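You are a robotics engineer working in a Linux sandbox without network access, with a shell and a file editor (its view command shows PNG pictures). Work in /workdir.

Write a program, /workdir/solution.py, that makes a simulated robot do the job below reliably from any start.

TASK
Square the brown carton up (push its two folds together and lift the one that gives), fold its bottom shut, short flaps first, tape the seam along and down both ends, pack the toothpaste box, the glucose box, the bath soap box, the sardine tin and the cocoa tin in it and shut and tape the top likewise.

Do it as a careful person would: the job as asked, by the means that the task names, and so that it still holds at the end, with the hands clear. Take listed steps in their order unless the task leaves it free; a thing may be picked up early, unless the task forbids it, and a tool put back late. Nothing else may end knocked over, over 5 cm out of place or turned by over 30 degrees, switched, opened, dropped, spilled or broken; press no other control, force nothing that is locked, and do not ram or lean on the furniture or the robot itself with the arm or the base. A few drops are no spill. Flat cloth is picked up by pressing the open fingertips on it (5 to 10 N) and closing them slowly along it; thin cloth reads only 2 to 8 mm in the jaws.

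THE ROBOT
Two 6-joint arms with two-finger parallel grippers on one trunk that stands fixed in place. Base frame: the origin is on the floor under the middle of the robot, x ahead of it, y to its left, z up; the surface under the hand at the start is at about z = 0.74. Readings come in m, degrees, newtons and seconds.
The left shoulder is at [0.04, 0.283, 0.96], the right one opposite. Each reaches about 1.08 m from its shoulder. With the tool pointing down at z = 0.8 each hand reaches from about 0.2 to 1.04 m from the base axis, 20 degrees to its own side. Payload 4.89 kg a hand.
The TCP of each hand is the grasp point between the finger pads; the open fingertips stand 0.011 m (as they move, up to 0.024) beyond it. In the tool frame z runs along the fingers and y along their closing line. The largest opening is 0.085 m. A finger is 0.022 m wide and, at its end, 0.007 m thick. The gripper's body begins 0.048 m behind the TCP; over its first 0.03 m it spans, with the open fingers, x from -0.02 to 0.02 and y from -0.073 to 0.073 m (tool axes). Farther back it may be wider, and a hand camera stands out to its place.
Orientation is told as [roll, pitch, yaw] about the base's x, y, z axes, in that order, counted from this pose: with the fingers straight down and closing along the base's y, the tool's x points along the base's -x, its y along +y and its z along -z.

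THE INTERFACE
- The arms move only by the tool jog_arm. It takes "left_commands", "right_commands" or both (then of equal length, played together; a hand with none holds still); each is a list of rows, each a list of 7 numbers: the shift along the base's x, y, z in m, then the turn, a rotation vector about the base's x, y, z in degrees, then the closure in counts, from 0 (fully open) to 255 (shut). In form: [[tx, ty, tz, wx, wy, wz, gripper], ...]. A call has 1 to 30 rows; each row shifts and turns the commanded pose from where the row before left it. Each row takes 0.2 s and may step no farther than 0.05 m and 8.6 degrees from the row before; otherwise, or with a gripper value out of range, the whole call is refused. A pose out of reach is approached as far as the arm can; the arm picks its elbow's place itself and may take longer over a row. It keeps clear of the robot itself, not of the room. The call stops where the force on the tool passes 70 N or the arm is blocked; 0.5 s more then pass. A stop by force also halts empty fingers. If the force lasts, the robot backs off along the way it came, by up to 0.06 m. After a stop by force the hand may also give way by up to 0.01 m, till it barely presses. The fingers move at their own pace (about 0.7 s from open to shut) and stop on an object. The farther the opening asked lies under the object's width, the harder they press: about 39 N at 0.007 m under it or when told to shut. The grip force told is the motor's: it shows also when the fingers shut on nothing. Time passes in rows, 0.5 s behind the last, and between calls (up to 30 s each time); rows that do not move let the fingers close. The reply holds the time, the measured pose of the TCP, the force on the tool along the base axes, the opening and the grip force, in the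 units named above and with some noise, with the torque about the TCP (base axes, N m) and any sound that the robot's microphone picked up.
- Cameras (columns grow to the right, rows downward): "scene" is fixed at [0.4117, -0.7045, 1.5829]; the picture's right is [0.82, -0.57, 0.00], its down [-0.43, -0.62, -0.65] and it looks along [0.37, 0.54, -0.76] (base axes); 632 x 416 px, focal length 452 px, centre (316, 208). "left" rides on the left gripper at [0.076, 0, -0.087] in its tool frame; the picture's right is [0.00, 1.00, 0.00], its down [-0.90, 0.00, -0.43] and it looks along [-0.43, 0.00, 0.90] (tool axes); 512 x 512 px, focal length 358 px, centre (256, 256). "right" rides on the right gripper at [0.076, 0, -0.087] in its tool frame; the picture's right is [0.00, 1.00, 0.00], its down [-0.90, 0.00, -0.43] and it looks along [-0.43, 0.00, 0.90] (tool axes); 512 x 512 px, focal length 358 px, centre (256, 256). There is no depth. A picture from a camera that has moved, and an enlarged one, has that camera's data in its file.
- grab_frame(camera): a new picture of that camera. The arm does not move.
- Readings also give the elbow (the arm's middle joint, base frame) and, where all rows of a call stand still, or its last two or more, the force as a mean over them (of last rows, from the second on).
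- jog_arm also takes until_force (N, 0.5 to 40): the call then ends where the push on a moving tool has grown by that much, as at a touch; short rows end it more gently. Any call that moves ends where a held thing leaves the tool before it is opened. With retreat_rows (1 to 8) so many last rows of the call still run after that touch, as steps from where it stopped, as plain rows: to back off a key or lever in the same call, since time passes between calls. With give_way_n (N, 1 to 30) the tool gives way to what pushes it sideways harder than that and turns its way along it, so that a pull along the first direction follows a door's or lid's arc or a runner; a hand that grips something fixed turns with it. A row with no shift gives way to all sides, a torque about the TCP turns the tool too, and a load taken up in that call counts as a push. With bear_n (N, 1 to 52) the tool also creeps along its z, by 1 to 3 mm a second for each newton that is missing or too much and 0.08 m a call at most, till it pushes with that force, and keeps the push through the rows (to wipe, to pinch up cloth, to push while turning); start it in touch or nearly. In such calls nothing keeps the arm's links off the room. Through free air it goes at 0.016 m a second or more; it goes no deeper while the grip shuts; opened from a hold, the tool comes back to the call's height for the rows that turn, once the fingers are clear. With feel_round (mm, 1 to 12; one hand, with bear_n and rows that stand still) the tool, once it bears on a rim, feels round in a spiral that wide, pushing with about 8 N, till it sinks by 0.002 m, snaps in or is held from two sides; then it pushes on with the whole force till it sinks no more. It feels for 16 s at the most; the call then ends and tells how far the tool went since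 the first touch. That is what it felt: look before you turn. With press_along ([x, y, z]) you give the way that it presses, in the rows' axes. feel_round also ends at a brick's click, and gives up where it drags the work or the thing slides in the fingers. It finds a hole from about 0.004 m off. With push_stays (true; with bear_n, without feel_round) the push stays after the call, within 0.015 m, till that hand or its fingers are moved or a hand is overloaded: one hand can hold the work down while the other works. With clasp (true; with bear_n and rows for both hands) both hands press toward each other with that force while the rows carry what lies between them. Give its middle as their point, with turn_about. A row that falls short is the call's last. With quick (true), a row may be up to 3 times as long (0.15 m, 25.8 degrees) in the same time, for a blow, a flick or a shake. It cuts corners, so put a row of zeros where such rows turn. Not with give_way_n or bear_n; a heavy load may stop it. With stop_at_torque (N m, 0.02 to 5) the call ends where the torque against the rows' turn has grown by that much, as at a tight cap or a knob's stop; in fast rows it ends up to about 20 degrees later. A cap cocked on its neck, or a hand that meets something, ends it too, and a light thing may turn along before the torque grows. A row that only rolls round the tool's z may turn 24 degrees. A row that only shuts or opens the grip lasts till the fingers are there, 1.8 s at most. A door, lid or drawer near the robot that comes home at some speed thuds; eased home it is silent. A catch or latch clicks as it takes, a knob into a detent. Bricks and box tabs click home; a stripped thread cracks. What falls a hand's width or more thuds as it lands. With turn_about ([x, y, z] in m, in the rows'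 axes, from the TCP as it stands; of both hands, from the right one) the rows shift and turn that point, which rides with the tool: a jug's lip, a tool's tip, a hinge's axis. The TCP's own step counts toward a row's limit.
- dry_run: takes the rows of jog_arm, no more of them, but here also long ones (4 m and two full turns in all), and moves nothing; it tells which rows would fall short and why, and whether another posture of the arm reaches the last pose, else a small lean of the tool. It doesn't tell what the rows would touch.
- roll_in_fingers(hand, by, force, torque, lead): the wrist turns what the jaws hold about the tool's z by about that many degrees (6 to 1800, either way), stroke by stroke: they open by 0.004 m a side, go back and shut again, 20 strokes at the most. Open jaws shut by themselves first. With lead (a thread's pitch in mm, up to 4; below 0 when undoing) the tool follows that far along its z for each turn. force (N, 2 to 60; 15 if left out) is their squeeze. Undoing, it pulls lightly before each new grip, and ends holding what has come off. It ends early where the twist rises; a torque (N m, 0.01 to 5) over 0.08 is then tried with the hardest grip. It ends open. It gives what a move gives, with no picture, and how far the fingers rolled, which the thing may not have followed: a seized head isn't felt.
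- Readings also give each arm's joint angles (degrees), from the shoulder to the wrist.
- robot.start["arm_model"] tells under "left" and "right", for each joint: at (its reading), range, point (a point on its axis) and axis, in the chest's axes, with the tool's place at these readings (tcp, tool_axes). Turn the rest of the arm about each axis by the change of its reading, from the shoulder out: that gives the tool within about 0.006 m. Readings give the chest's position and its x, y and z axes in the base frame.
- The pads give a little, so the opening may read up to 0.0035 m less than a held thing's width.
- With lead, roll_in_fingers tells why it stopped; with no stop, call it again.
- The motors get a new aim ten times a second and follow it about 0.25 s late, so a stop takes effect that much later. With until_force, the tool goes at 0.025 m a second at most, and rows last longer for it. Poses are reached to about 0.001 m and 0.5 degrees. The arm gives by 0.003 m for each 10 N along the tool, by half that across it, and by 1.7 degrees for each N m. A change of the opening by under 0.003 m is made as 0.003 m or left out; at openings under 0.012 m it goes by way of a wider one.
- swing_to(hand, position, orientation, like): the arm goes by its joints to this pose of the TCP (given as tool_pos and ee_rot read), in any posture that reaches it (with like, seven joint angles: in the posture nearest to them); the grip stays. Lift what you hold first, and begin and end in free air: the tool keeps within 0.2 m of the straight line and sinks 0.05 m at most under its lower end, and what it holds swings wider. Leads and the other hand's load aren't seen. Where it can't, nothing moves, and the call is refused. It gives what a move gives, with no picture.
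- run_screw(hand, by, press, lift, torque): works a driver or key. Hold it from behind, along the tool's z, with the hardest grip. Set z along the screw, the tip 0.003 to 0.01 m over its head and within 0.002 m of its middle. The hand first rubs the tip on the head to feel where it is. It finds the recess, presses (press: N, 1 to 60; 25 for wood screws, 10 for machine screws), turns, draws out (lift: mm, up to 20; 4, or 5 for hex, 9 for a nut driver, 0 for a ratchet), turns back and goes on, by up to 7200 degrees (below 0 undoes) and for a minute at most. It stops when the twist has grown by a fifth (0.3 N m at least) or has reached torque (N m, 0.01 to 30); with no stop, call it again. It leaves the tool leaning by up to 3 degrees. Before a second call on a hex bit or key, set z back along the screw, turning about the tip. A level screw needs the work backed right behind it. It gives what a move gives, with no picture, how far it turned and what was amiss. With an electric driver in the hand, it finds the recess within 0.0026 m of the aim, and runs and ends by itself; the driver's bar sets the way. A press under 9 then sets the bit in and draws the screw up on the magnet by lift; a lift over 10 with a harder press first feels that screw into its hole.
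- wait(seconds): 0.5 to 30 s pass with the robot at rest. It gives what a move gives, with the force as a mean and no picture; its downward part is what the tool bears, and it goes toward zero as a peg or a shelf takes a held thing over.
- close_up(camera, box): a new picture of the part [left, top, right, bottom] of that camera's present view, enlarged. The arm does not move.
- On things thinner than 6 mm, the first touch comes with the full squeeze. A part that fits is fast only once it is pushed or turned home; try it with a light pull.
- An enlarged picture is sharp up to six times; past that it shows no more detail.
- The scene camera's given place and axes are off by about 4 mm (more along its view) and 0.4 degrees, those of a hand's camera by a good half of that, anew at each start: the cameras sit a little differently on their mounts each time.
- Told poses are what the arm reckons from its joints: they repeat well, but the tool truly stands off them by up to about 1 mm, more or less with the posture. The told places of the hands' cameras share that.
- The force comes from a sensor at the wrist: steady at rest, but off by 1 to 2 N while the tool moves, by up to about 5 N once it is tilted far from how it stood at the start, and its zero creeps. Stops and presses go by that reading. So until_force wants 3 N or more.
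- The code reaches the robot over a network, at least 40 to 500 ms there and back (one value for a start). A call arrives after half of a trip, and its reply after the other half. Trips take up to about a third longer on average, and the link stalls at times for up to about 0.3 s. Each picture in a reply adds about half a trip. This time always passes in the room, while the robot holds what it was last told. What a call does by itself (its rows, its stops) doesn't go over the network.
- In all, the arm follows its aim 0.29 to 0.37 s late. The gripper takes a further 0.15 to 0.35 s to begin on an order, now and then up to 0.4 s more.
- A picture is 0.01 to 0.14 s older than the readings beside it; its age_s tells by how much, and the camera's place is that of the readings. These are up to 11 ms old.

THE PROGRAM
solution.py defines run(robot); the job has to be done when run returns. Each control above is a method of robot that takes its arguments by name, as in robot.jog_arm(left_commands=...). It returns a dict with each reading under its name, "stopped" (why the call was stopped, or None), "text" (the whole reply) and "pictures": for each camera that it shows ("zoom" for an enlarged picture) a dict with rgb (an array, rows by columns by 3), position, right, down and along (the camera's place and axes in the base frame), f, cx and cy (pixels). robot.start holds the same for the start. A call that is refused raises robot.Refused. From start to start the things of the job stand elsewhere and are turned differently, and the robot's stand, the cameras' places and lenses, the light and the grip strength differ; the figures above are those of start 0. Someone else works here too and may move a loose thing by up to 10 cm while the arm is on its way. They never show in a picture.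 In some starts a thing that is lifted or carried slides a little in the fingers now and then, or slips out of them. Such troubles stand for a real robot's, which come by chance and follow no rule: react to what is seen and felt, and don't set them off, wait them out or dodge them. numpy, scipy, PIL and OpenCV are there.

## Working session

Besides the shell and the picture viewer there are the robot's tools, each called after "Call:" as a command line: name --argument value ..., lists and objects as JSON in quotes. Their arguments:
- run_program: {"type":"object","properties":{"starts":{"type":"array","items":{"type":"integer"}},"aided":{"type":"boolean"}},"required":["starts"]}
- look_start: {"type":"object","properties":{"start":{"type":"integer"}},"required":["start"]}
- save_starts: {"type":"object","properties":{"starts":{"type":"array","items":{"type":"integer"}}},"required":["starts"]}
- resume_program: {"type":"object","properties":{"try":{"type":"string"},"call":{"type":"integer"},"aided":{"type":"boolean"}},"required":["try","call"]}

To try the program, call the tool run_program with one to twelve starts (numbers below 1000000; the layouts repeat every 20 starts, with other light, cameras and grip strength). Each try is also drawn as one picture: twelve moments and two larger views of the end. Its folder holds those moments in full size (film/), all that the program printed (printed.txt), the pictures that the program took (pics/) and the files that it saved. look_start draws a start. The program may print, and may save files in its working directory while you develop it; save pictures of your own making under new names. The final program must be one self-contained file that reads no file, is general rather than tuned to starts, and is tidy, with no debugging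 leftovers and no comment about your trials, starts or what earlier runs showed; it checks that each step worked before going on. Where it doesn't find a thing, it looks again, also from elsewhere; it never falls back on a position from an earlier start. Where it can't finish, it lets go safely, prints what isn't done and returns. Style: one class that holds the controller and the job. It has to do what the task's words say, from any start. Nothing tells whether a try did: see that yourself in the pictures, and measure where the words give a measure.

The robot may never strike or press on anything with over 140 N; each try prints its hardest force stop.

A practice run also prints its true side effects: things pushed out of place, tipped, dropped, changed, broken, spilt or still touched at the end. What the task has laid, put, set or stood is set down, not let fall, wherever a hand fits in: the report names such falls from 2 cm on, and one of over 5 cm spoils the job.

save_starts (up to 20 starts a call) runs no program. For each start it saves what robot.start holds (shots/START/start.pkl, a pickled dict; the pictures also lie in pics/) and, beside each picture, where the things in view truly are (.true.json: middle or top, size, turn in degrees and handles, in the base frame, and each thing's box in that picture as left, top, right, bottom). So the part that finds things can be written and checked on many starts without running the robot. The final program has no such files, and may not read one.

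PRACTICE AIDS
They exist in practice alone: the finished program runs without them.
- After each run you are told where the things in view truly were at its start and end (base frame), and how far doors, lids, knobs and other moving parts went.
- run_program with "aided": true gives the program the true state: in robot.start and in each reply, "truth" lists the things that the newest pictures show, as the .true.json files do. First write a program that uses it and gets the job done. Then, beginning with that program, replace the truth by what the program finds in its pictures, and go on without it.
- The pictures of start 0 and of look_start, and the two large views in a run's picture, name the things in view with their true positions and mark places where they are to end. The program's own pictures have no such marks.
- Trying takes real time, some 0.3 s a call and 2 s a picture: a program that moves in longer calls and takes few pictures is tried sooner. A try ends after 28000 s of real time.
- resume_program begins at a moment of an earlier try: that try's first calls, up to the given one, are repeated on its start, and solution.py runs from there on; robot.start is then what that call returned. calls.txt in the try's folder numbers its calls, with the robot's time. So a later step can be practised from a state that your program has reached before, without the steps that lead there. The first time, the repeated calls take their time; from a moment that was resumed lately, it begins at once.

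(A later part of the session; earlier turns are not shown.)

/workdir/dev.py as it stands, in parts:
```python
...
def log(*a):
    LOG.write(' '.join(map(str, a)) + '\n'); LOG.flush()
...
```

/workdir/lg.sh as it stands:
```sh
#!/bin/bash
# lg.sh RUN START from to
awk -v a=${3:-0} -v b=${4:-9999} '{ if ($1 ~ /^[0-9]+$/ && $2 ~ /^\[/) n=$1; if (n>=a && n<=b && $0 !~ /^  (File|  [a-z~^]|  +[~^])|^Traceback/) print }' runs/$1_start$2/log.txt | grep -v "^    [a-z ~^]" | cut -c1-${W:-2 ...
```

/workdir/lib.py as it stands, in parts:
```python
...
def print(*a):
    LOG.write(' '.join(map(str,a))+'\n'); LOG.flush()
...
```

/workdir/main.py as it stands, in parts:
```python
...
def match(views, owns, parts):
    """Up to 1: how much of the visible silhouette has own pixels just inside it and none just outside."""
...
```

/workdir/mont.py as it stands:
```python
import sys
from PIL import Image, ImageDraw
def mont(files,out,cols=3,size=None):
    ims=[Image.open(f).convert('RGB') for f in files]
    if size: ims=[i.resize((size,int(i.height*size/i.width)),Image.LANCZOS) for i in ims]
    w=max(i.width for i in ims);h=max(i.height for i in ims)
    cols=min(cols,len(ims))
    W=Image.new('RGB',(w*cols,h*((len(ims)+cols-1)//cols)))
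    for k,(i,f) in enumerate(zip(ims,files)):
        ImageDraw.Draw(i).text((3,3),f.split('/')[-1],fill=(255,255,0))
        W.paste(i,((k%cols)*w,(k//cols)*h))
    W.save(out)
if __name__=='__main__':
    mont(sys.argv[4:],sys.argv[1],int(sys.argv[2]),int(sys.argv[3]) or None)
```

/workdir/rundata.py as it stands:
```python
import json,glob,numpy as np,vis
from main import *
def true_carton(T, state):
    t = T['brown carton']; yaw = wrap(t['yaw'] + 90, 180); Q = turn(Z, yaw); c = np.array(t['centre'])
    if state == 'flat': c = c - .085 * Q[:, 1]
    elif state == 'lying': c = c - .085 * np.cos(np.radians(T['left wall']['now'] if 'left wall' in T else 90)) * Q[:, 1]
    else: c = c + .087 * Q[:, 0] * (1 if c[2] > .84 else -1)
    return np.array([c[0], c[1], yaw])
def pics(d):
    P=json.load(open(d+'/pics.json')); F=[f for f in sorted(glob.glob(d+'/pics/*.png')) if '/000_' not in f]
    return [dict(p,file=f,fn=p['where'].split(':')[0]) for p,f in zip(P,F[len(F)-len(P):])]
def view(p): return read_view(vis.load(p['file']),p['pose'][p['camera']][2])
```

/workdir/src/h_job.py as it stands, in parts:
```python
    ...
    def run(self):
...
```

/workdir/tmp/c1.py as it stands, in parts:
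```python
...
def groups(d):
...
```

```bash
cd /workdir; W=190 ./lg.sh 036 73 44 150 | head -90
```

```text
44 [78] fold_three_flaps:795 L(546,-128,946) F(0.9,0.6,5.4) w51 R(551,-249,993) F(0.8,0.7,0.8) w85  C(496,-246,876)y20t90 lbf=94 rbf=46
45 [80] fold_three_flaps:798 L(546,-128,946) F(0.9,0.1,5.2) w51 R(543,-224,939) F(0.8,-1.1,2.8) w85  C(496,-246,876)y20t90 lbf=94 rbf=88
46 [82] fold_three_flaps:801 L(621,-78,995) F(2.2,-2.1,0.0) w40  C(495,-243,876)y20t90 lbf=88 rbf=88
47 [83] pinch_flap:785 L(621,-78,995) F(1.0,-2.0,0.4) w4  C(495,-243,876)y20t90 lbf=88 rbf=88
48 [86] fold_three_flaps:803 L(567,-96,966) F(4.0,-2.0,2.7) w4  bbf=55 C(495,-243,876)y19t90 lbf=88 rbf=88
49 [88] fold_three_flaps:804 R(543,-224,969) F(0.3,1.3,-0.6) w85  bbf=55 C(494,-243,876)y19t90 lbf=87 rbf=88
50 [90] fold_three_flaps:805 L(583,-91,982) F(2.0,-3.1,3.2) w4  bbf=36 C(494,-243,877)y19t90 lbf=85 rbf=87
51 [91] fold_three_flaps:806 R(542,-224,1064) F(0.3,0.8,0.1) w85  bbf=36 C(494,-243,877)y19t90 lbf=85 rbf=87
52 [96] fold_flaps:815 L(583,-91,982) F(2.2,-3.1,3.4) w4 R(530,-349,996) F(-0.8,-1.3,-2.7) w40  bbf=36 C(494,-243,877)y19t90 lbf=85 rbf=87
53 [97] pinch_flap:785 L(583,-91,982) F(2.1,-3.3,3.4) w4 R(530,-348,996) F(-0.5,-0.9,-3.0) w4  bbf=36 C(494,-243,876)y19t90 lbf=85 rbf=87
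54 [101] fold_flaps:817 R(590,-328,954) F(0.8,-0.6,-0.1) w4  bbf=36 C(493,-243,876)y19t90 fbf=66 lbf=89 rbf=88
55 [102] fold_flaps:821 L(584,-90,983) F(1.6,-1.9,0.3) w30  bbf=28 C(493,-243,876)y19t90 fbf=67 lbf=89 rbf=88
56 [105] fold_flaps:822 L(584,-89,1009) F(1.2,-1.3,0.2) w45  bbf=28 C(493,-243,876)y19t90 fbf=67 lbf=89 rbf=88
57 [108] fold_flaps:823 L(542,-103,982) F(3.8,1.8,10.9) w46  bbf=59 C(489,-246,877)y20t90 fbf=69 lbf=89 rbf=89
58 [109] fold_flaps:825 L(542,-104,982) F(3.2,0.4,9.5) w45 R(587,-328,958) F(0.0,1.0,-3.0) w18 M0.38 g0  bbf=60 C(489,-246,876)y20t90 fbf=70 lbf=89 rbf=89
59 [112] fold_flaps:826 L(542,-104,980) F(3.7,-1.3,5.5) w46 R(609,-403,1037) F(0.1,-0.6,-2.3) w85  bbf=57 btf=-2 C(484,-250,876)y21t90 fbf=71 lbf=89 rbf=88
60 [114] fold_flaps:827 L(538,-105,960) F(3.1,0.1,4.4) w35 STOP row 3 (left hand): the held thing left the tool; the commanded p  bbf=83 C(484,-251,876)y21t90 fbf=40 lbf=89 rbf=89
61 [115] fold_flaps:827 L(538,-105,954) F(2.2,-0.4,6.7) w35  bbf=89 C(484,-251,876)y21t90 fbf=40 lbf=90 rbf=90
62 [116] fold_flaps:828 L(538,-104,952) F(2.5,-1.0,20.5) w36  bbf=90 C(484,-251,876)y21t90 fbf=40 lbf=90 rbf=90
63 [118] watch_carton:611 L(539,-104,952) F(2.8,-1.4,20.7) w36 R(634,-383,1038) F(-0.7,-0.9,-1.0) w85  bbf=90 C(484,-251,876)y21t90 fbf=40 lbf=90 rbf=90
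   carton bottom shut [ 0.5646 -0.2213 21.2962] q0.97 (-1,-1,0)
65 [125] approach_gun:859 L(539,-104,952) F(3.0,-1.3,20.4) w36 R(582,-487,1023) F(0.1,-1.0,0.0) w60  bbf=90 C(484,-251,876)y21t90 fbf=40 lbf=90 rbf=90
66 [128] approach_gun:859 L(539,-104,952) F(2.8,-0.9,20.7) w36 R(564,-523,899) F(-0.3,-1.6,1.0) w60  bbf=90 C(483,-251,876)y21t90 fbf=40 lbf=90 rbf=90
   thing tape gun [ 0.6016 -0.5074  0.5818]  q0.99 (-2,-4,1) on
68 [130] take_gun:923 L(539,-104,952) F(2.9,-1.4,20.6) w36 R(560,-523,821) F(-0.6,-1.6,1.3) w60  bbf=90 C(483,-251,876)y21t90 fbf=40 lbf=90 rbf=90
69 [132] grip_gun:872 L(539,-104,952) F(3.0,-1.5,20.4) w36 R(558,-522,780) F(-0.6,-1.5,1.0) w60  bbf=90 C(483,-251,876)y21t90 fbf=40 lbf=90 rbf=90
70 [134] grip_gun:874 L(539,-104,952) F(3.1,-1.5,20.3) w36 R(559,-522,780) F(-0.5,-2.3,1.0) w22 M0.28 g23  bbf=90 C(483,-251,876)y21t90 fbf=40 lbf=90 rbf=90
   hub [ 1.7 -0.2 -0.6] sag 0.0
72 [137] take_gun:932 L(539,-104,952) F(2.5,-1.2,20.7) w36 R(620,-522,903) F(0.3,0.7,-4.1) w22 M0.30 g23  bbf=90 C(483,-251,876)y21t90 fbf=40 lbf=90 rbf=90
   hub [ 1.7 -0.3  0. ] sag 0.0
74 [145] ready_gun:951 L(539,-104,952) F(2.8,-1.5,20.5) w37 R(658,-614,978) F(-1.8,-4.0,-5.7) w22 M0.47 g23  bbf=90 C(483,-251,876)y21t90 fbf=40 lbf=90 rbf=90
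75 [147] ready_gun:951 L(538,-105,952) F(2.5,-1.9,20.5) w37 R(672,-530,954) F(-1.8,-4.7,-4.9) w22 M0.33 g23  bbf=90 C(483,-251,876)y21t90 fbf=40 lbf=90 rbf=90
   hub [-0.3  1.9  0.3] sag -0.5
77 [148] tape_seam:1016 L(538,-105,952) F(2.2,-1.5,20.9) w37 R(665,-513,956) F(-2.1,-5.2,-5.4) w22 M0.40 g23  bbf=90 C(483,-251,876)y21t90 fbf=40 lbf=90 rbf=90
78 [149] press:501 L(538,-105,952) F(2.5,-1.4,20.4) w37 R(664,-511,955) F(-2.2,-5.1,-5.7) w22 M0.41 g23  bbf=90 C(483,-251,876)y21t90 fbf=40 lbf=90 rbf=90
79 [150] press:501 L(538,-105,952) F(2.6,-1.7,20.4) w37 R(664,-509,954) F(-1.7,-5.2,-6.0) w22 M0.49 g23  bbf=90 C(483,-251,876)y21t90 fbf=40 lbf=90 rbf=90
80 [151] press:501 L(538,-105,952) F(2.4,-1.4,20.4) w37 R(663,-507,955) F(-1.2,-5.5,-5.6) w22 M0.38 g23  bbf=90 C(483,-251,876)y21t90 fbf=40 lbf=90 rbf=90
81 [152] press:501 L(538,-104,952) F(1.8,-0.5,20.5) w37 R(662,-506,954) F(-0.7,-8.5,-5.2) w22 M0.37 g23  bbf=90 C(483,-251,876)y21t90 fbf=40 lbf=90 rbf=90
82 [153] press:501 L(538,-104,952) F(1.6,0.6,20.3) w37 R(662,-505,955) F(0.2,-11.0,-4.9) w22 M0.43 g23  bbf=90 C(483,-251,877)y21t90 fbf=40 lbf=90 rbf=90
83 [154] press:501 L(538,-104,952) F(1.3,0.6,20.5) w37 R(661,-505,955) F(0.5,-11.1,-5.2) w22 M0.48 g22  bbf=90 C(483,-251,877)y21t90 fbf=40 lbf=90 rbf=90
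84 [155] roll:988 L(538,-104,952) F(1.5,1.5,20.3) w37 R(661,-504,967) F(-0.8,-9.1,-6.6) w22 M0.50 g22  bbf=90 C(483,-250,877)y21t90 fbf=40 lbf=90 rbf=90
85 [156] roll:988 L(538,-104,952) F(0.9,2.8,20.5) w37 R(661,-503,980) F(-0.3,-9.9,-6.8) w22 M0.58 g23  bbf=90 C(483,-250,877)y21t90 fbf=40 lbf=90 rbf=90
86 [157] roll:988 L(538,-103,952) F(0.6,3.5,20.2) w37 R(661,-502,994) F(-0.1,-9.8,-6.7) w22 M0.61 g23  bbf=90 C(483,-250,877)y21t90 fbf=40 lbf=90 rbf=90
87 [158] roll:988 L(538,-103,952) F(0.6,3.5,20.2) w38 R(660,-502,1007) F(-0.1,-10.6,-7.2) w22 M0.64 g23  bbf=90 C(483,-250,877)y21t90 fbf=40 lbf=90 rbf=90
88 [163] tape_seam:1021 L(538,-105,952) F(3.1,-1.2,20.1) w37 R(579,-295,1119) F(-0.3,-6.3,-1.4) w22 M0.37 g23  bbf=90 C(483,-251,876)y21t90 fbf=40 lbf=90 rbf=90
89 [164] tape_seam:1024 L(538,-105,952) F(3.0,-1.7,19.8) w37 R(575,-284,1121) F(-1.6,-5.9,4.3) w22 M0.50 g23  bbf=90 C(483,-251,876)y21t90 fbf=40 lbf=90 rbf=90
90 [165] press:501 L(538,-105,952) F(2.8,-1.7,19.7) w37 R(574,-284,1121) F(-1.8,-5.6,5.6) w22 M0.52 g23  bbf=90 C(483,-251,876)y21t90 fbf=40 lbf=90 rbf=90
91 [166] press:501 L(538,-105,952) F(3.1,-1.9,19.7) w37 R(575,-284,1121) F(-2.6,-5.5,7.7) w22 M0.51 g23  bbf=90 C(483,-251,876)y21t90 fbf=40 lbf=90 rbf=90
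92 [167] roll:988 L(538,-105,952) F(2.8,-1.8,19.6) w37 R(568,-268,1121) F(-1.1,-5.8,7.2) w22 M0.55 g23  bbf=90 C(483,-251,876)y21t90 fbf=40 lbf=90 rbf=90
93 [168] roll:988 L(538,-105,952) F(2.9,-2.1,19.7) w37 R(559,-242,1121) F(-1.4,-5.4,6.3) w22 M0.54 g23  bbf=90 C(483,-251,876)y21t90 fbf=40 lbf=90 rbf=90
94 [170] roll:988 L(538,-105,952) F(2.8,-1.3,19.7) w37 R(550,-218,1121) F(-0.9,-5.6,7.1) w22 M0.58 g23  bbf=90 C(483,-251,876)y21t90 fbf=40 lbf=90 rbf=90
95 [171] roll:988 L(538,-105,952) F(2.7,-1.7,19.5) w37 R(540,-193,1121) F(-1.5,-5.1,8.0) w22 M0.56 g22  bbf=90 C(483,-251,876)y21t90 fbf=40 lbf=90 rbf=90
96 [175] corner_hold:999 L(606,-118,956) F(0.9,-0.2,-0.1) w0 R(540,-192,1121) F(-0.8,-3.2,8.9) w22 M0.62 g23  bbf=90 C(485,-249,876)y22t90 fbf=40 lbf=90 rbf=90
97 [176] press:501 L(606,-119,955) F(0.0,0.4,7.4) w0 R(540,-192,1121) F(-0.7,-3.6,8.6) w22 M0.57 g23  bbf=90 C(485,-249,876)y22t90 fbf=40 lbf=90 rbf=90
98 [177] press:501 L(606,-119,955) F(-0.2,0.6,16.1) w0 R(540,-192,1121) F(-0.6,-3.5,8.3) w22 M0.63 g23  bbf=90 C(485,-249,876)y22t90 fbf=40 lbf=90 rbf=90
99 [178] press:501 L(606,-118,955) F(-0.9,0.8,18.2) w0 R(540,-192,1121) F(-0.5,-3.3,8.1) w22 M0.66 g23  bbf=90 C(485,-249,876)y22t90 fbf=40 lbf=90 rbf=90
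100 [179] roll:988 L(606,-118,955) F(0.5,1.4,18.6) w0 R(530,-167,1121) F(-1.2,-5.7,7.2) w22 M0.55 g23  bbf=90 C(486,-248,876)y22t90 fbf=40 lbf=90 rbf=90
101 [180] roll:988 L(607,-118,955) F(0.4,1.5,18.5) w0 R(520,-142,1121) F(-1.8,-5.5,7.4) w22 M0.59 g23  bbf=90 C(486,-248,876)y22t90 fbf=40 lbf=90 rbf=90
102 [182] roll:988 L(607,-118,955) F(0.6,1.1,18.4) w0 R(510,-116,1121) F(-0.9,-5.3,7.9) w22 M0.59 g23  bbf=90 C(486,-248,876)y22t90 fbf=40 lbf=90 rbf=90
103 [183] roll:988 L(607,-118,955) F(0.6,1.4,18.4) w0 R(500,-91,1121) F(-1.1,-5.2,7.5) w22 M0.59 g23  bbf=90 C(486,-248,876)y22t90 fbf=40 lbf=90 rbf=90
104 [184] roll:988 L(607,-118,955) F(0.7,1.2,18.3) w0 R(490,-65,1121) F(-1.7,-5.4,8.2) w22 M0.60 g23  bbf=90 C(486,-248,876)y22t90 fbf=40 lbf=90 rbf=90
105 [188] tape_seam:1030 L(607,-118,955) F(0.8,1.3,18.7) w0 R(444,57,1020) F(-3.2,-1.7,-2.6) w22 M0.95 g23  bbf=90 C(486,-248,876)y22t90 fbf=40 lbf=90 rbf=90
106 [189] tape_seam:1034 L(607,-118,955) F(1.1,1.6,19.1) w0 R(444,56,1002) F(-3.8,0.3,-2.3) w22 M1.20 g23  bbf=90 C(486,-249,876)y22t90 fbf=40 lbf=90 rbf=90
107 [190] press:501 L(607,-118,955) F(1.3,0.9,18.4) w0 R(444,56,1002) F(-5.0,1.6,-1.5) w22 M1.09 g23  bbf=90 C(487,-250,876)y22t90 fbf=40 lbf=90 rbf=90
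108 [191] press:501 L(607,-118,955) F(1.5,1.0,18.5) w0 R(444,55,1002) F(-4.9,2.4,-1.9) w22 M1.19 g23  bbf=90 C(487,-251,876)y22t90 fbf=40 lbf=90 rbf=90
109 [192] press:501 L(607,-118,955) F(1.6,0.6,18.4) w0 R(444,55,1002) F(-4.8,2.1,-1.6) w22 M1.24 g22  bbf=90 C(487,-251,876)y22t90 fbf=40 lbf=90 rbf=90
110 [193] press:501 L(607,-118,955) F(1.8,1.3,18.6) w0 R(444,55,1002) F(-5.2,2.4,-2.2) w22 M1.24 g23  bbf=90 C(488,-252,876)y22t90 fbf=40 lbf=90 rbf=90
111 [194] press:501 L(607,-118,955) F(1.8,0.6,18.6) w0 R(444,54,1002) F(-5.1,3.2,-1.4) w22 M1.23 g22  bbf=90 C(488,-254,876)y22t90 fbf=40 lbf=90 rbf=90
112 [195] tape_seam:1034 L(607,-118,955) F(1.5,0.8,18.4) w0 R(446,49,1000) F(-4.6,2.4,-0.8) w22 M1.08 g22  bbf=90 C(489,-254,876)y22t90 fbf=40 lbf=90 rbf=90
113 [196] press:501 L(607,-118,955) F(1.4,0.8,18.4) w0 R(446,49,1000) F(-5.1,2.9,-1.2) w22 M1.09 g23  bbf=90 C(489,-255,876)y22t90 fbf=40 lbf=90 rbf=90
114 [197] press:501 L(607,-118,955) F(1.2,0.5,18.6) w0 R(446,48,1000) F(-4.6,2.8,-0.7) w22 M1.05 g23  bbf=90 C(489,-256,876)y22t90 fbf=40 lbf=90 lw=92 rbf=90
115 [198] press:501 L(607,-118,955) F(1.2,0.1,18.4) w0 R(446,48,1000) F(-4.4,3.4,-0.9) w22 M1.16 g23  bbf=90 C(489,-256,876)y22t90 fbf=40 lbf=90 lw=92 rbf=90
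116 [199] tape_seam:1034 L(607,-118,955) F(1.5,0.1,18.4) w0 R(449,43,997) F(-5.0,2.8,-0.8) w22 M1.10 g23  bbf=90 C(489,-256,876)y22t90 fbf=40 lbf=90 lw=92 rbf=90
117 [200] press:501 L(607,-118,955) F(1.5,0.4,18.3) w0 R(449,42,997) F(-5.0,3.1,-1.0) w22 M1.19 g23  bbf=90 C(490,-257,876)y22t90 fbf=40 lbf=90 lw=92 rbf=90
118 [201] tape_seam:1034 L(607,-118,955) F(1.5,0.5,18.2) w0 R(451,36,994) F(-4.5,2.3,-0.5) w22 M1.20 g23  bbf=90 C(490,-257,876)y22t90 fbf=40 lbf=90 lw=92 rbf=90
119 [202] press:501 L(607,-118,955) F(1.4,0.4,18.3) w0 R(451,36,995) F(-5.1,2.8,-1.2) w22 M1.18 g23  bbf=90 C(490,-257,876)y22t90 fbf=40 lbf=90 lw=92 rbf=90
120 [203] press:501 L(607,-118,955) F(1.5,0.1,18.3) w0 R(451,36,995) F(-4.9,3.0,-1.4) w22 M1.29 g23  bbf=90 C(490,-257,876)y22t90 fbf=40 lbf=90 lw=92 rbf=90
121 [204] press:501 L(607,-118,955) F(1.4,0.2,18.5) w0 R(451,36,994) F(-4.9,2.9,-1.9) w22 M1.29 g23  bbf=90 C(490,-257,876)y22t90 fbf=40 lbf=90 lw=92 rbf=90
122 [204] press:501 L(607,-118,955) F(1.6,0.5,18.3) w0 R(451,36,994) F(-4.4,2.3,-1.9) w22 M1.35 g23  bbf=90 C(490,-257,876)y22t90 fbf=40 lbf=90 lw=92 rbf=90
123 [205] press:501 L(607,-118,955) F(1.5,0.1,18.4) w0 R(451,35,994) F(-5.9,4.4,-0.6) w22 M1.33 g23  bbf=90 C(490,-257,876)y22t90 fbf=40 lbf=90 lw=92 rbf=90
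124 [206] tape_seam:1034 L(607,-118,955) F(1.6,-0.2,18.5) w0 R(454,29,991) F(-4.9,3.7,-0.2) w22 M1.27 g23  bbf=90 C(490,-257,876)y22t90 fbf=40 lbf=90 lw=92 rbf=90
125 [209] tape_seam:1040 L(607,-118,955) F(1.8,0.0,18.4) w0 R(468,-10,1028) F(-5.5,5.0,0.1) w22 M1.23 g23  bbf=90 C(490,-257,876)y22t90 fbf=40 lbf=90 lw=92 rbf=90
126 [210] tape_seam:1040 L(607,-119,955) F(3.3,-2.0,18.0) w0 R(472,-20,1036) F(-7.3,7.6,2.7) w22 M1.47 g23  bbf=90 C(490,-257,876)y22t90 fbf=40 lbf=90 lw=92 rbf=90
127 [210] tape_seam:1040 L(607,-119,955) F(3.7,-2.8,17.4) w0 R(476,-30,1044) F(-8.2,11.4,9.1) w23 M1.49 g23  bbf=90 C(490,-258,876)y22t90 fbf=40 lbf=90 lw=92 rbf=90
128 [212] tape_seam:1040 L(607,-119,955) F(3.7,-3.6,16.7) w0 R(480,-41,1051) F(-8.8,12.9,14.2) w24 M1.52 g23  bbf=90 C(490,-258,876)y22t90 fbf=40 lbf=90 lw=92 rbf=90
129 [215] tape_seam:1041 L(606,-119,955) F(1.5,-1.7,18.3) w0 R(465,1,1042) F(-1.4,-3.8,-4.0) w22 M0.61 g23  bbf=90 C(490,-258,876)y22t90 fbf=40 lbf=90 lw=92 rbf=90
130 [216] tape_seam:1043 L(606,-119,955) F(1.3,-1.4,18.4) w0 R(466,-2,1071) F(-2.0,-4.1,-4.5) w22 M0.57 g23  bbf=90 C(490,-258,876)y22t90 fbf=40 lbf=90 lw=92 rbf=90
131 [219] tape_seam:1044 L(570,190,1086) F(1.1,0.1,-0.1) w0 R(466,-1,1071) F(-2.1,-3.5,-4.1) w22 M0.51 g23  bbf=52 C(493,-256,876)y23t90 fbf=40 lbf=88 rbf=87
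132 [226] return_gun:967 R(659,-613,987) F(1.3,-2.9,17.4) w43  bbf=90 btf=-9 C(550,-516,875)y0t90 fbf=34 lbf=90 rbf=90
133 [232] return_gun:967 R(560,-523,799) F(-0.8,-1.3,-1.6) w22 M0.11 g23  bbf=50 btf=-5 C(213,-399,688)y0t35 ftf=5 rbf=87
```

View /workdir/runs/036_start73/film.png

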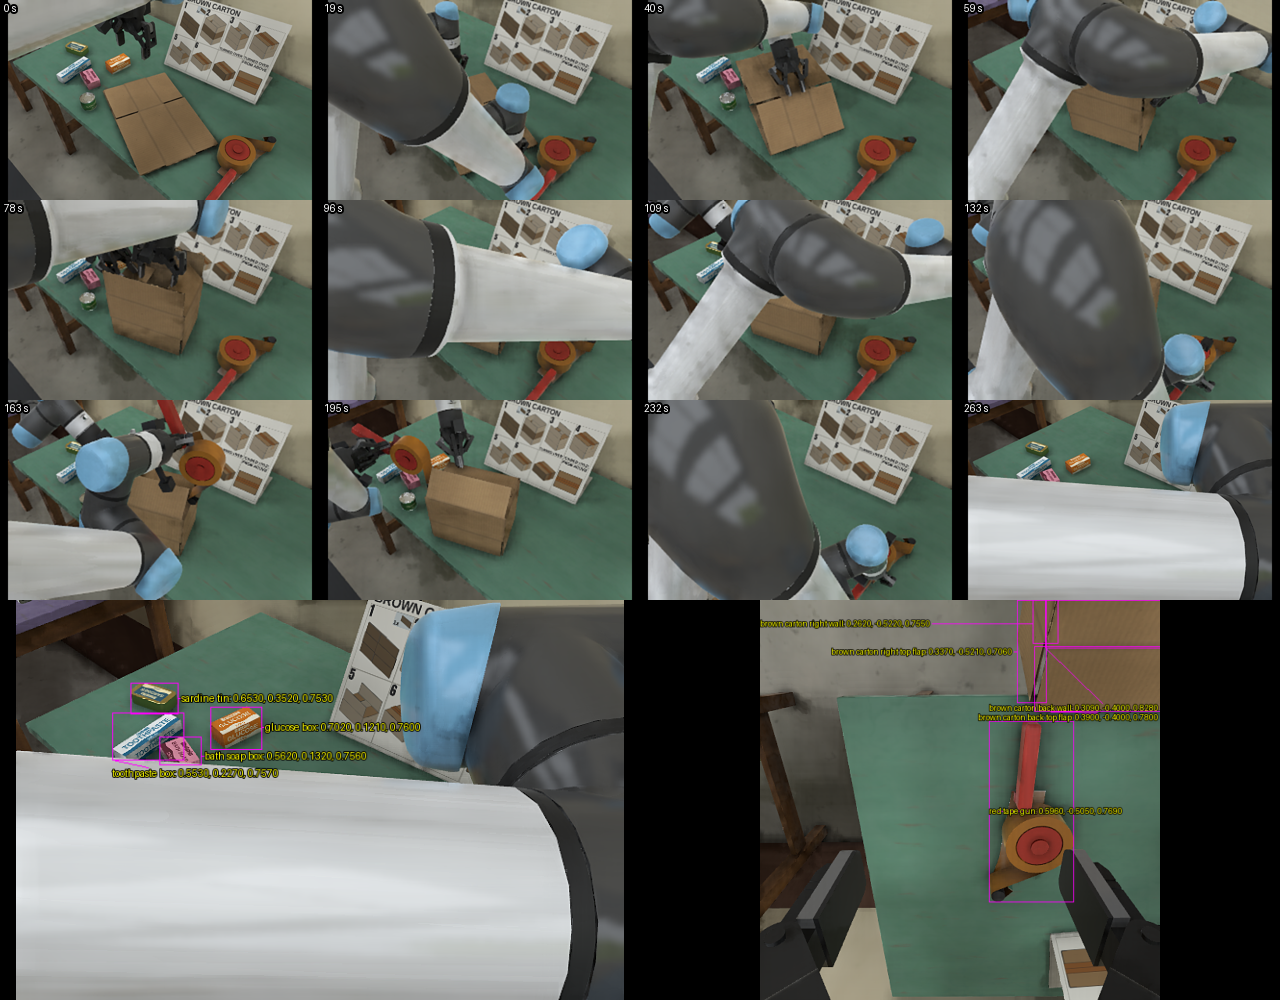

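```bash
cd /workdir; W=175 ./lg.sh 036 76 38 64 | cut -c1-175; W=175 ./lg.sh 036 76 126 140
```

```text
38 [73] find_carton:603 L(500,-4,1120) F(0.2,1.0,1.1) w85 R(650,-416,1120) F(-0.8,0.0,0.5) w85  
   carton bottom open [ 0.5774 -0.2096 19.8858] q0.92 (2,1,-0)
41 [76] fold_three_flaps:793 L(518,-46,982) F(0.0,1.4,3.6) w50 R(636,-373,982) F(-0.5,-0.9,1.3) w50  C(494,-241,876)y20t90
42 [79] fold_three_flaps:794 L(546,-124,946) F(-1.1,6.5,9.2) w51 R(609,-295,945) F(0.5,-3.7,6.5) w50  C(494,-241,876)y20t90 lbf=92 rbf=95
43 [84] fold_three_flaps:795 L(546,-124,945) F(-1.0,4.6,8.0) w50 R(555,-245,992) F(0.1,0.1,0.1) w85  C(494,-242,876)y20t90 lbf=94 rbf=47
44 [86] fold_three_flaps:798 L(546,-125,945) F(-0.3,4.4,7.9) w50 R(546,-221,939) F(-1.0,-1.2,1.8) w85  C(494,-242,876)y20t90 lbf=94 rbf=89
45 [88] fold_three_flaps:801 L(621,-74,995) F(-0.2,3.0,4.5) w40  C(494,-239,876)y20t90 lbf=88 rbf=88
46 [90] pinch_flap:785 L(620,-74,995) F(-2.1,1.5,5.0) w4  C(495,-239,876)y20t90 lbf=88 rbf=88
47 [93] fold_three_flaps:803 L(567,-92,966) F(-1.3,1.8,8.4) w4  bbf=55 C(495,-239,876)y20t90 lbf=88 rbf=88
48 [94] fold_three_flaps:804 L(567,-92,966) F(-1.3,1.9,8.2) w4 R(546,-221,968) F(-0.1,0.1,-0.9) w85  bbf=55 C(495,-239,876)y20t90 lbf=88 rbf=88
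49 [96] fold_three_flaps:805 L(583,-87,982) F(-0.9,0.7,7.6) w4  bbf=36 C(495,-238,877)y20t90 lbf=85 rbf=87
50 [98] fold_three_flaps:806 L(583,-87,982) F(-1.0,1.5,6.7) w4 R(546,-220,1064) F(0.2,-0.4,0.0) w85  bbf=36 C(495,-238,876)y20t90 lbf=85 rbf=87
51 [103] fold_flaps:815 L(583,-87,982) F(-0.6,0.9,6.9) w4 R(534,-345,995) F(-1.0,-0.8,0.9) w41  bbf=36 C(495,-238,877)y20t90 lbf=85 rbf=87
52 [105] pinch_flap:785 L(583,-87,982) F(-0.1,2.0,6.5) w4 R(534,-345,995) F(-2.0,-1.4,0.9) w4  bbf=36 C(495,-238,876)y20t90 lbf=85 rbf=87
53 [108] fold_flaps:817 L(583,-87,982) F(-1.8,1.2,5.7) w4 R(594,-324,954) F(-0.5,-1.0,3.6) w4  bbf=36 C(496,-239,876)y20t90 fbf=67 lbf=89 rbf=88
54 [110] fold_flaps:821 L(585,-86,983) F(-1.3,1.7,5.0) w30  bbf=28 C(496,-239,876)y20t90 fbf=67 lbf=89 rbf=88
55 [113] fold_flaps:822 L(585,-85,1008) F(0.0,2.6,3.6) w45  bbf=28 C(496,-239,876)y20t90 fbf=67 lbf=89 rbf=88
56 [116] fold_flaps:823 L(543,-100,982) F(3.6,4.5,13.9) w46  bbf=59 C(492,-242,876)y21t90 fbf=69 lbf=89 rbf=88
57 [118] fold_flaps:825 L(542,-100,981) F(1.0,3.4,5.8) w44 R(591,-324,958) F(-1.6,-1.2,2.1) w18 M0.21 g1 STOP row 1 (left hand): the held thing left the tool; the commanded p 
58 [119] fold_flaps:825 L(542,-100,981) F(0.9,2.6,5.9) w44 R(591,-324,957) F(-1.4,0.1,4.0) w18 M0.21 g1  bbf=53 C(482,-248,876)y23t90 fbf=62 lbf=88 rbf=88
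59 [122] fold_flaps:826 L(542,-100,981) F(0.1,4.1,7.8) w44 R(614,-398,1036) F(-0.9,-0.7,0.2) w85  bbf=46 C(503,-269,876)y32t90 fbf=39 lbf=87 rbf=87
60 [124] fold_flaps:827 L(538,-102,966) F(-1.1,1.2,31.5) w40  bbf=68 btf=2 C(506,-267,877)y32t90 fbf=39 lbf=88 rbf=88
61 [126] fold_flaps:828 L(539,-101,957) F(0.2,2.0,31.5) w41  bbf=80 btf=5 C(510,-265,877)y32t90 fbf=39 lbf=89 rbf=89
62 [129] watch_carton:611 L(539,-102,957) F(-0.4,2.3,31.0) w41 R(638,-380,1036) F(-0.6,-0.5,0.7) w85  bbf=80 btf=5 C(510,-265,877)y32t90 fbf=39 lbf=89 rbf=89
   carton bottom shut [ 0.5848 -0.2151 31.1738] q0.87 (3,3,-1)
64 [136] approach_gun:859 L(539,-102,957) F(-0.2,2.5,30.8) w41 R(596,-486,1025) F(-0.2,0.5,-0.1) w60  bbf=80 btf=5 C(510,-265,877)y32t90 fbf=39 lbf=89 rbf=89
126 [230] tape_seam:1040 L(608,-105,954) F(1.4,1.7,19.6) w0 R(462,-35,1036) F(-3.6,7.9,-1.4) w22 M0.63 g34  bbf=87 btf=3 C(507,-267,876)y31t90 fbf=39 lbf=90 rbf=90
127 [231] tape_seam:1040 L(609,-106,954) F(3.2,-0.7,17.8) w0 R(467,-45,1042) F(-6.0,10.3,1.7) w22 M0.85 g34  bbf=89 btf=3 C(510,-271,876)y32t90 fbf=39 lbf=90 lw=92 rbf=90
128 [232] tape_seam:1040 L(609,-106,954) F(4.4,-1.4,17.9) w0 R(472,-55,1048) F(-7.9,11.5,5.2) w22 M0.95 g34  bbf=90 btf=3 C(513,-273,876)y32t90 fbf=39 lbf=90 lw=92 rbf=90
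129 [234] tape_seam:1041 L(609,-106,955) F(2.9,0.1,20.7) w0 R(450,-15,1044) F(1.0,0.9,-4.3) w22 M0.26 g34  bbf=78 btf=2 C(512,-273,877)y32t90 fbf=39 lbf=90 lw=92 rbf=89
130 [236] tape_seam:1043 L(609,-106,955) F(3.0,-0.1,20.4) w0 R(451,-16,1072) F(0.3,-0.2,-4.1) w22 M0.21 g34  bbf=78 btf=2 C(512,-273,877)y32t90 fbf=39 lbf=90 lw=92 rbf=89
131 [239] tape_seam:1044 L(521,193,1085) F(0.8,1.9,2.2) w0  bbf=53 btf=2 C(514,-274,876)y33t90 fbf=39 lbf=89 lw=92 rbf=88
132 [246] return_gun:967 R(745,-584,986) F(3.4,0.8,15.9) w30  bbf=90 btf=-11 C(604,-535,872)y22t89 fbf=61 ftf=18 lbf=90 rbf=90
133 [252] return_gun:967 R(646,-534,968) F(2.2,-0.2,5.5) w22 M0.12 g34 STOP row 28 (right hand): the force on the tool passed its limit at 7  bbf=90 btf=-14 C(548,-399,874)y-6
   MISHAP RuntimeError('stopped in row 28 (right hand): the force on the tool passed its limit at 70 N (the readings are from after the stop); the commanded pos
134 [254] let_go:1304 L(520,193,1086) F(0.8,2.5,2.0) w0 R(646,-534,968) F(2.2,0.0,5.6) w22 M0.15 g34  bbf=90 btf=-14 C(548,-399,874)y-6t90 fbf=34 ftf=14 lbf=90 rbf=90
135 [255] return_gun:967 R(643,-535,967) F(2.6,-0.4,7.3) w22 M0.20 g33 STOP row 3 (right hand): the force on the tool passed its limit at 87  bbf=90 btf=-15 C(546,-399,874)y-6
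136 [257] let_go:1304 L(520,193,1086) F(0.8,1.4,2.8) w0 R(644,-535,967) F(1.8,0.3,6.8) w22 M0.20 g34  bbf=90 btf=-15 C(546,-399,875)y-6t90 fbf=34 ftf=15 lbf=90 rbf=90
137 [258] return_gun:967 R(643,-535,967) F(2.2,-0.3,7.3) w22 M0.18 g34 STOP row 3 (right hand): the force on the tool passed its limit at 86  bbf=90 btf=-15 C(545,-399,874)y-6
138 [259] let_go:1304 L(520,193,1086) F(0.8,1.9,2.7) w0 R(642,-535,967) F(1.9,0.0,6.8) w22 M0.17 g34  bbf=90 btf=-14 C(545,-399,874)y-7t90 fbf=34 ftf=15 lbf=90 rbf=90
139 [261] return_gun:967 R(642,-535,967) F(2.6,-0.1,8.5) w22 M0.22 g33 STOP row 3 (right hand): the force on the tool passed its limit at 10  bbf=90 btf=-15 C(545,-399,874)y-7
   MISHAP RuntimeError('what is in the fingers cannot be set down')
140 [262] let_go:1304 L(520,193,1086) F(0.6,1.7,2.6) w0 R(642,-535,967) F(2.2,0.2,4.7) w22 M0.22 g34  bbf=90 btf=-13 C(546,-399,874)y-7t90 fbf=34 ftf=15 lbf=90 rbf=90
```

```bash
cd /workdir; cat > tmp/d1.py <<'E'
import glob,re,sys,numpy as np
# carton drift (u,v,yaw) while folding, per run and phase
for d in sorted(sum([glob.glob(f'runs/{r}_start*') for r in sys.argv[1:]],[])):
    ph=[];cur=None
    for l in open(d+'/log.txt'):
        m=re.match(r'(\d+) \[\d+\] (\w+):(\d+)',l)
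        if not m: continue
        c=re.search(r'C\((-?\d+),(-?\d+),(\d+)\)y(-?\d+)',l)
        if m[2]=='fold_three_flaps' and cur is None: cur=[]; ph.append(cur)
        if m[2]=='watch_carton': cur=None
        if cur is not None and c and m[2] in('fold_three_flaps','fold_flaps'):
            L=re.search(r'L\([^)]*\) F\(([^)]*)\)',l); cur.append((m[2],np.array([*map(int,c.groups())]),L and np.linalg.norm(eval(L[1])),l))
    o=d[5:]
    for p in ph:
        if len(p)<16: continue
        a=p[0][1]; R=np.array([[np.cos(.35),np.sin(.35)],[-np.sin(.35),np.cos(.35)]]); k=[x for x in p if x[0]=='fold_flaps']
        o+=' |'+''.join(' (%3.0f,%3.0f)'%tuple(R@(x[1]-a)[:2]) for x in (k[0],k[3],k[4],k[5],k[6],k[-1]))+' F%4.1f'%k[4][2]
    print(o)
E
python3 tmp/d1.py 029 031 036
```

```text
029_start40 | (  1, -1) ( -2, -2) ( -5, -1) ( -5, -2) ( -5, -2) ( -6, -3) F 9.5 | (  0,  0) (  0,  0) ( -3,  1) ( -3,  1) ( -3,  1) ( -3,  1) F 9.4
029_start43 | (  1, -1) (  2, -2) (  2, -2) (  2, -2) (  2, -2) ( -1, -2) F 8.0 | (  1, -0) (  1,  1) ( -1,  3) ( -2,  2) ( -1,  1) ( -1,  1) F11.4
029_start52 | ( -1, -1) ( -0, -1) ( -5, -2) ( -6, -2) ( -6, -4) ( -8, -4) F11.8 | (  0,  0) ( -1, -2) ( -4, -1) ( -4, -1) ( -4, -1) ( -4, -1) F11.9
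029_start53 | (  0,  0) ( -1, -1) ( -4, -2) ( -4, -3) ( -4, -3) ( -6, -2) F10.0 | (  2, -2) (  1, -4) ( -2, -2) ( -2, -2) ( -2, -2) ( -2, -2) F10.2
029_start54 | (  0, -2) (  1, -3) ( -3, -4) ( -4, -4) ( -3, -6) ( -5, -7) F11.4 | (  1,  1) (  0,  0) ( -3,  1) ( -3,  1) ( -2,  1) ( -3,  1) F12.2
029_start55 | ( -1,  1) ( -1,  1) ( -5, -0) ( -4,  0) ( -4,  0) ( -4, -1) F12.8 | (  2, -1) ( -0, -1) ( -2, -0) ( -2, -0) ( -2, -0) ( -2, -0) F10.7
029_start57 | (  1, -4) ( -2, -5) ( -6, -6) ( -7, -6) ( -7, -7) ( -7, -7) F 9.6 | (  1,  1) ( -1, -1) ( -3,  1) ( -4,  1) ( -3,  1) ( -4,  1) F 9.5
029_start59 | ( -1, -3) ( -1, -2) ( -5, -4) ( -6, -5) ( -6, -5) ( -5, -6) F12.6
031_start41 | (  0,  3) ( -1,  4) ( -4,  3) ( -5,  2) ( -5,  1) ( -4, -1) F13.1 | (  0,  1) ( -3, -2) ( -5, -1) ( -5, -1) ( -5, -1) ( -5, -1) F10.9
031_start60 | ( -1,  0) (  1,  1) ( -1, -1) (  0,  0) (  0,  0) ( -1, -1) F11.5 | (  1,  1) (  1,  1) ( -2,  2) ( -2,  2) ( -2,  2) ( -2,  2) F12.9
031_start62 | ( -2, -2) ( -2, -2) ( -5, -3) ( -7, -4) ( -7, -4) ( -8, -4) F 8.7 | ( -0, -1) ( -3, -2) ( -5, -1) ( -5, -1) ( -5, -1) ( -5, -1) F 7.5
031_start63 | ( -2,  2) ( -2,  2) ( -3,  1) ( -3,  1) ( -4,  1) ( -5,  1) F 9.2 | ( -1,  0) ( -4, -1) ( -6,  0) ( -6,  0) ( -6,  0) ( -6,  0) F11.3
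031_start64 | ( -1, -3) ( -0, -3) ( -5, -5) ( -7, -6) ( -6, -8) ( -8, -8) F11.4 | ( -1, -3) ( -2, -5) ( -5, -4) ( -5, -4) ( -5, -4) ( -5, -4) F 7.5
031_start65 | (  0,  4) ( -1,  4) ( -4,  4) ( -4,  3) ( -5,  3) ( -6,  3) F 8.7 | (  0,  0) ( -0, -1) ( -3,  1) ( -3,  1) ( -3,  0) ( -3,  0) F 9.8
031_start66 | (  1, -4) ( -3, -4) ( -5, -6) ( -6, -6) ( -6, -6) ( -7, -6) F 9.9 | ( -0, -1) (  0,  1) ( -2,  2) ( -2,  2) ( -2,  2) ( -2,  2) F 8.6
031_start67 | (  0,  1) (  0,  1) ( -1,  0) ( -1,  0) ( -2, -0) ( -3,  1) F 5.2 | (  1, -0) (  1, -0) ( -1,  0) ( -1,  0) ( -1,  0) ( -1,  0) F 8.7
036_start61 | (  2, -2) (  2, -3) ( -2, -5) ( -3, -4) ( -4, -6) ( -6, -6) F10.1 | (  1,  1) (  3,  2) (  0,  4) (  0,  4) (  0,  4) (  0,  4) F 8.4
036_start68 | ( -1,  1) ( -2,  1) ( -6,  0) ( -6,  0) ( -6,  0) ( -8, -0) F10.3 | ( -1, -1) ( -3, -1) ( -4, -1) ( -5, -0) ( -4, -1) ( -4, -1) F 7.6
036_start69 | (  2, -2) (  2, -2) ( -2, -2) ( -3, -4) ( -3, -4) ( -3, -4) F10.9 | (  2, -1) (  1, -0) ( -1,  0) ( -1,  0) ( -1,  0) ( -1,  0) F 8.4
036_start70 | (  2,  2) (  3,  1) ( -1, -1) ( -2, -0) ( -4, -1) ( -4, -1) F 8.9 | (  1, -0) (  2, -1) ( -1,  0) ( -2,  1) ( -2,  1) ( -2,  1) F 9.9
036_start71 | (  2, -2) (  2, -2) ( -2, -2) ( -2, -3) ( -3, -4) ( -3, -4) F14.0 | (  2,  0) (  2,  0) ( -1,  1) ( -1,  1) ( -1,  1) ( -1,  1) F12.0
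036_start72 | ( -2, -2) (  1, -1) ( -4, -3) ( -5, -3) ( -5, -4) ( -7, -4) F12.6 | ( -1,  0) ( -1,  0) ( -4,  1) ( -4,  1) ( -4,  1) ( -4,  1) F13.3
036_start73 | ( -1, -2) ( -2, -2) ( -6, -3) ( -6, -3) (-12, -5) (-13, -6) F11.7
036_start74 | ( -0,  5) ( -1,  4) ( -5,  4) ( -5,  3) ( -5,  3) ( -8,  3) F10.2 | (  1,  1) (  0,  1) ( -2,  2) ( -2,  2) ( -2,  2) ( -2,  2) F 6.1
036_start75 | ( -1,  4) ( -1,  4) ( -2,  3) ( -2,  3) ( -2,  3) ( -4,  3) F 8.9 | (  0,  1) ( -2, -0) ( -5,  1) ( -5,  1) ( -5,  1) ( -5,  1) F11.7
036_start76 | (  2,  2) (  3,  1) ( -2, -0) (-13, -2) (-14, -2) (  7,-28) F15.0
036_start77 | ( -1, -2) ( -1, -2) ( -4, -3) ( -3, -3) ( -4, -5) ( -5, -6) F11.2 | (  0,  1) ( -1,  0) ( -4,  3) ( -4,  3) ( -4,  3) ( -4,  3) F10.0
036_start78 | (  3,  5) (  2,  6) ( -1,  5) ( -2,  5) ( -3,  4) ( -4,  5) F10.3 | (  1,  1) (  1,  1) ( -1,  1) (  0,  0) (  0,  0) (  0,  0) F10.2
```

```bash
cd /workdir; python3 - <<'E'
import rundata,subprocess
F=[]
for d in ('runs/036_start73','runs/036_start76','runs/036_start72','runs/036_start61'):
    P=[p for p in rundata.pics(d) if p['fn']=='watch_carton']; F+= [P[0]['file']]+([P[-1]['file']] if len(P)>1 else [])
subprocess.run(['python3','mont.py','tmp/m.png','3','420']+F)
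E
```

```text
(no output)
```

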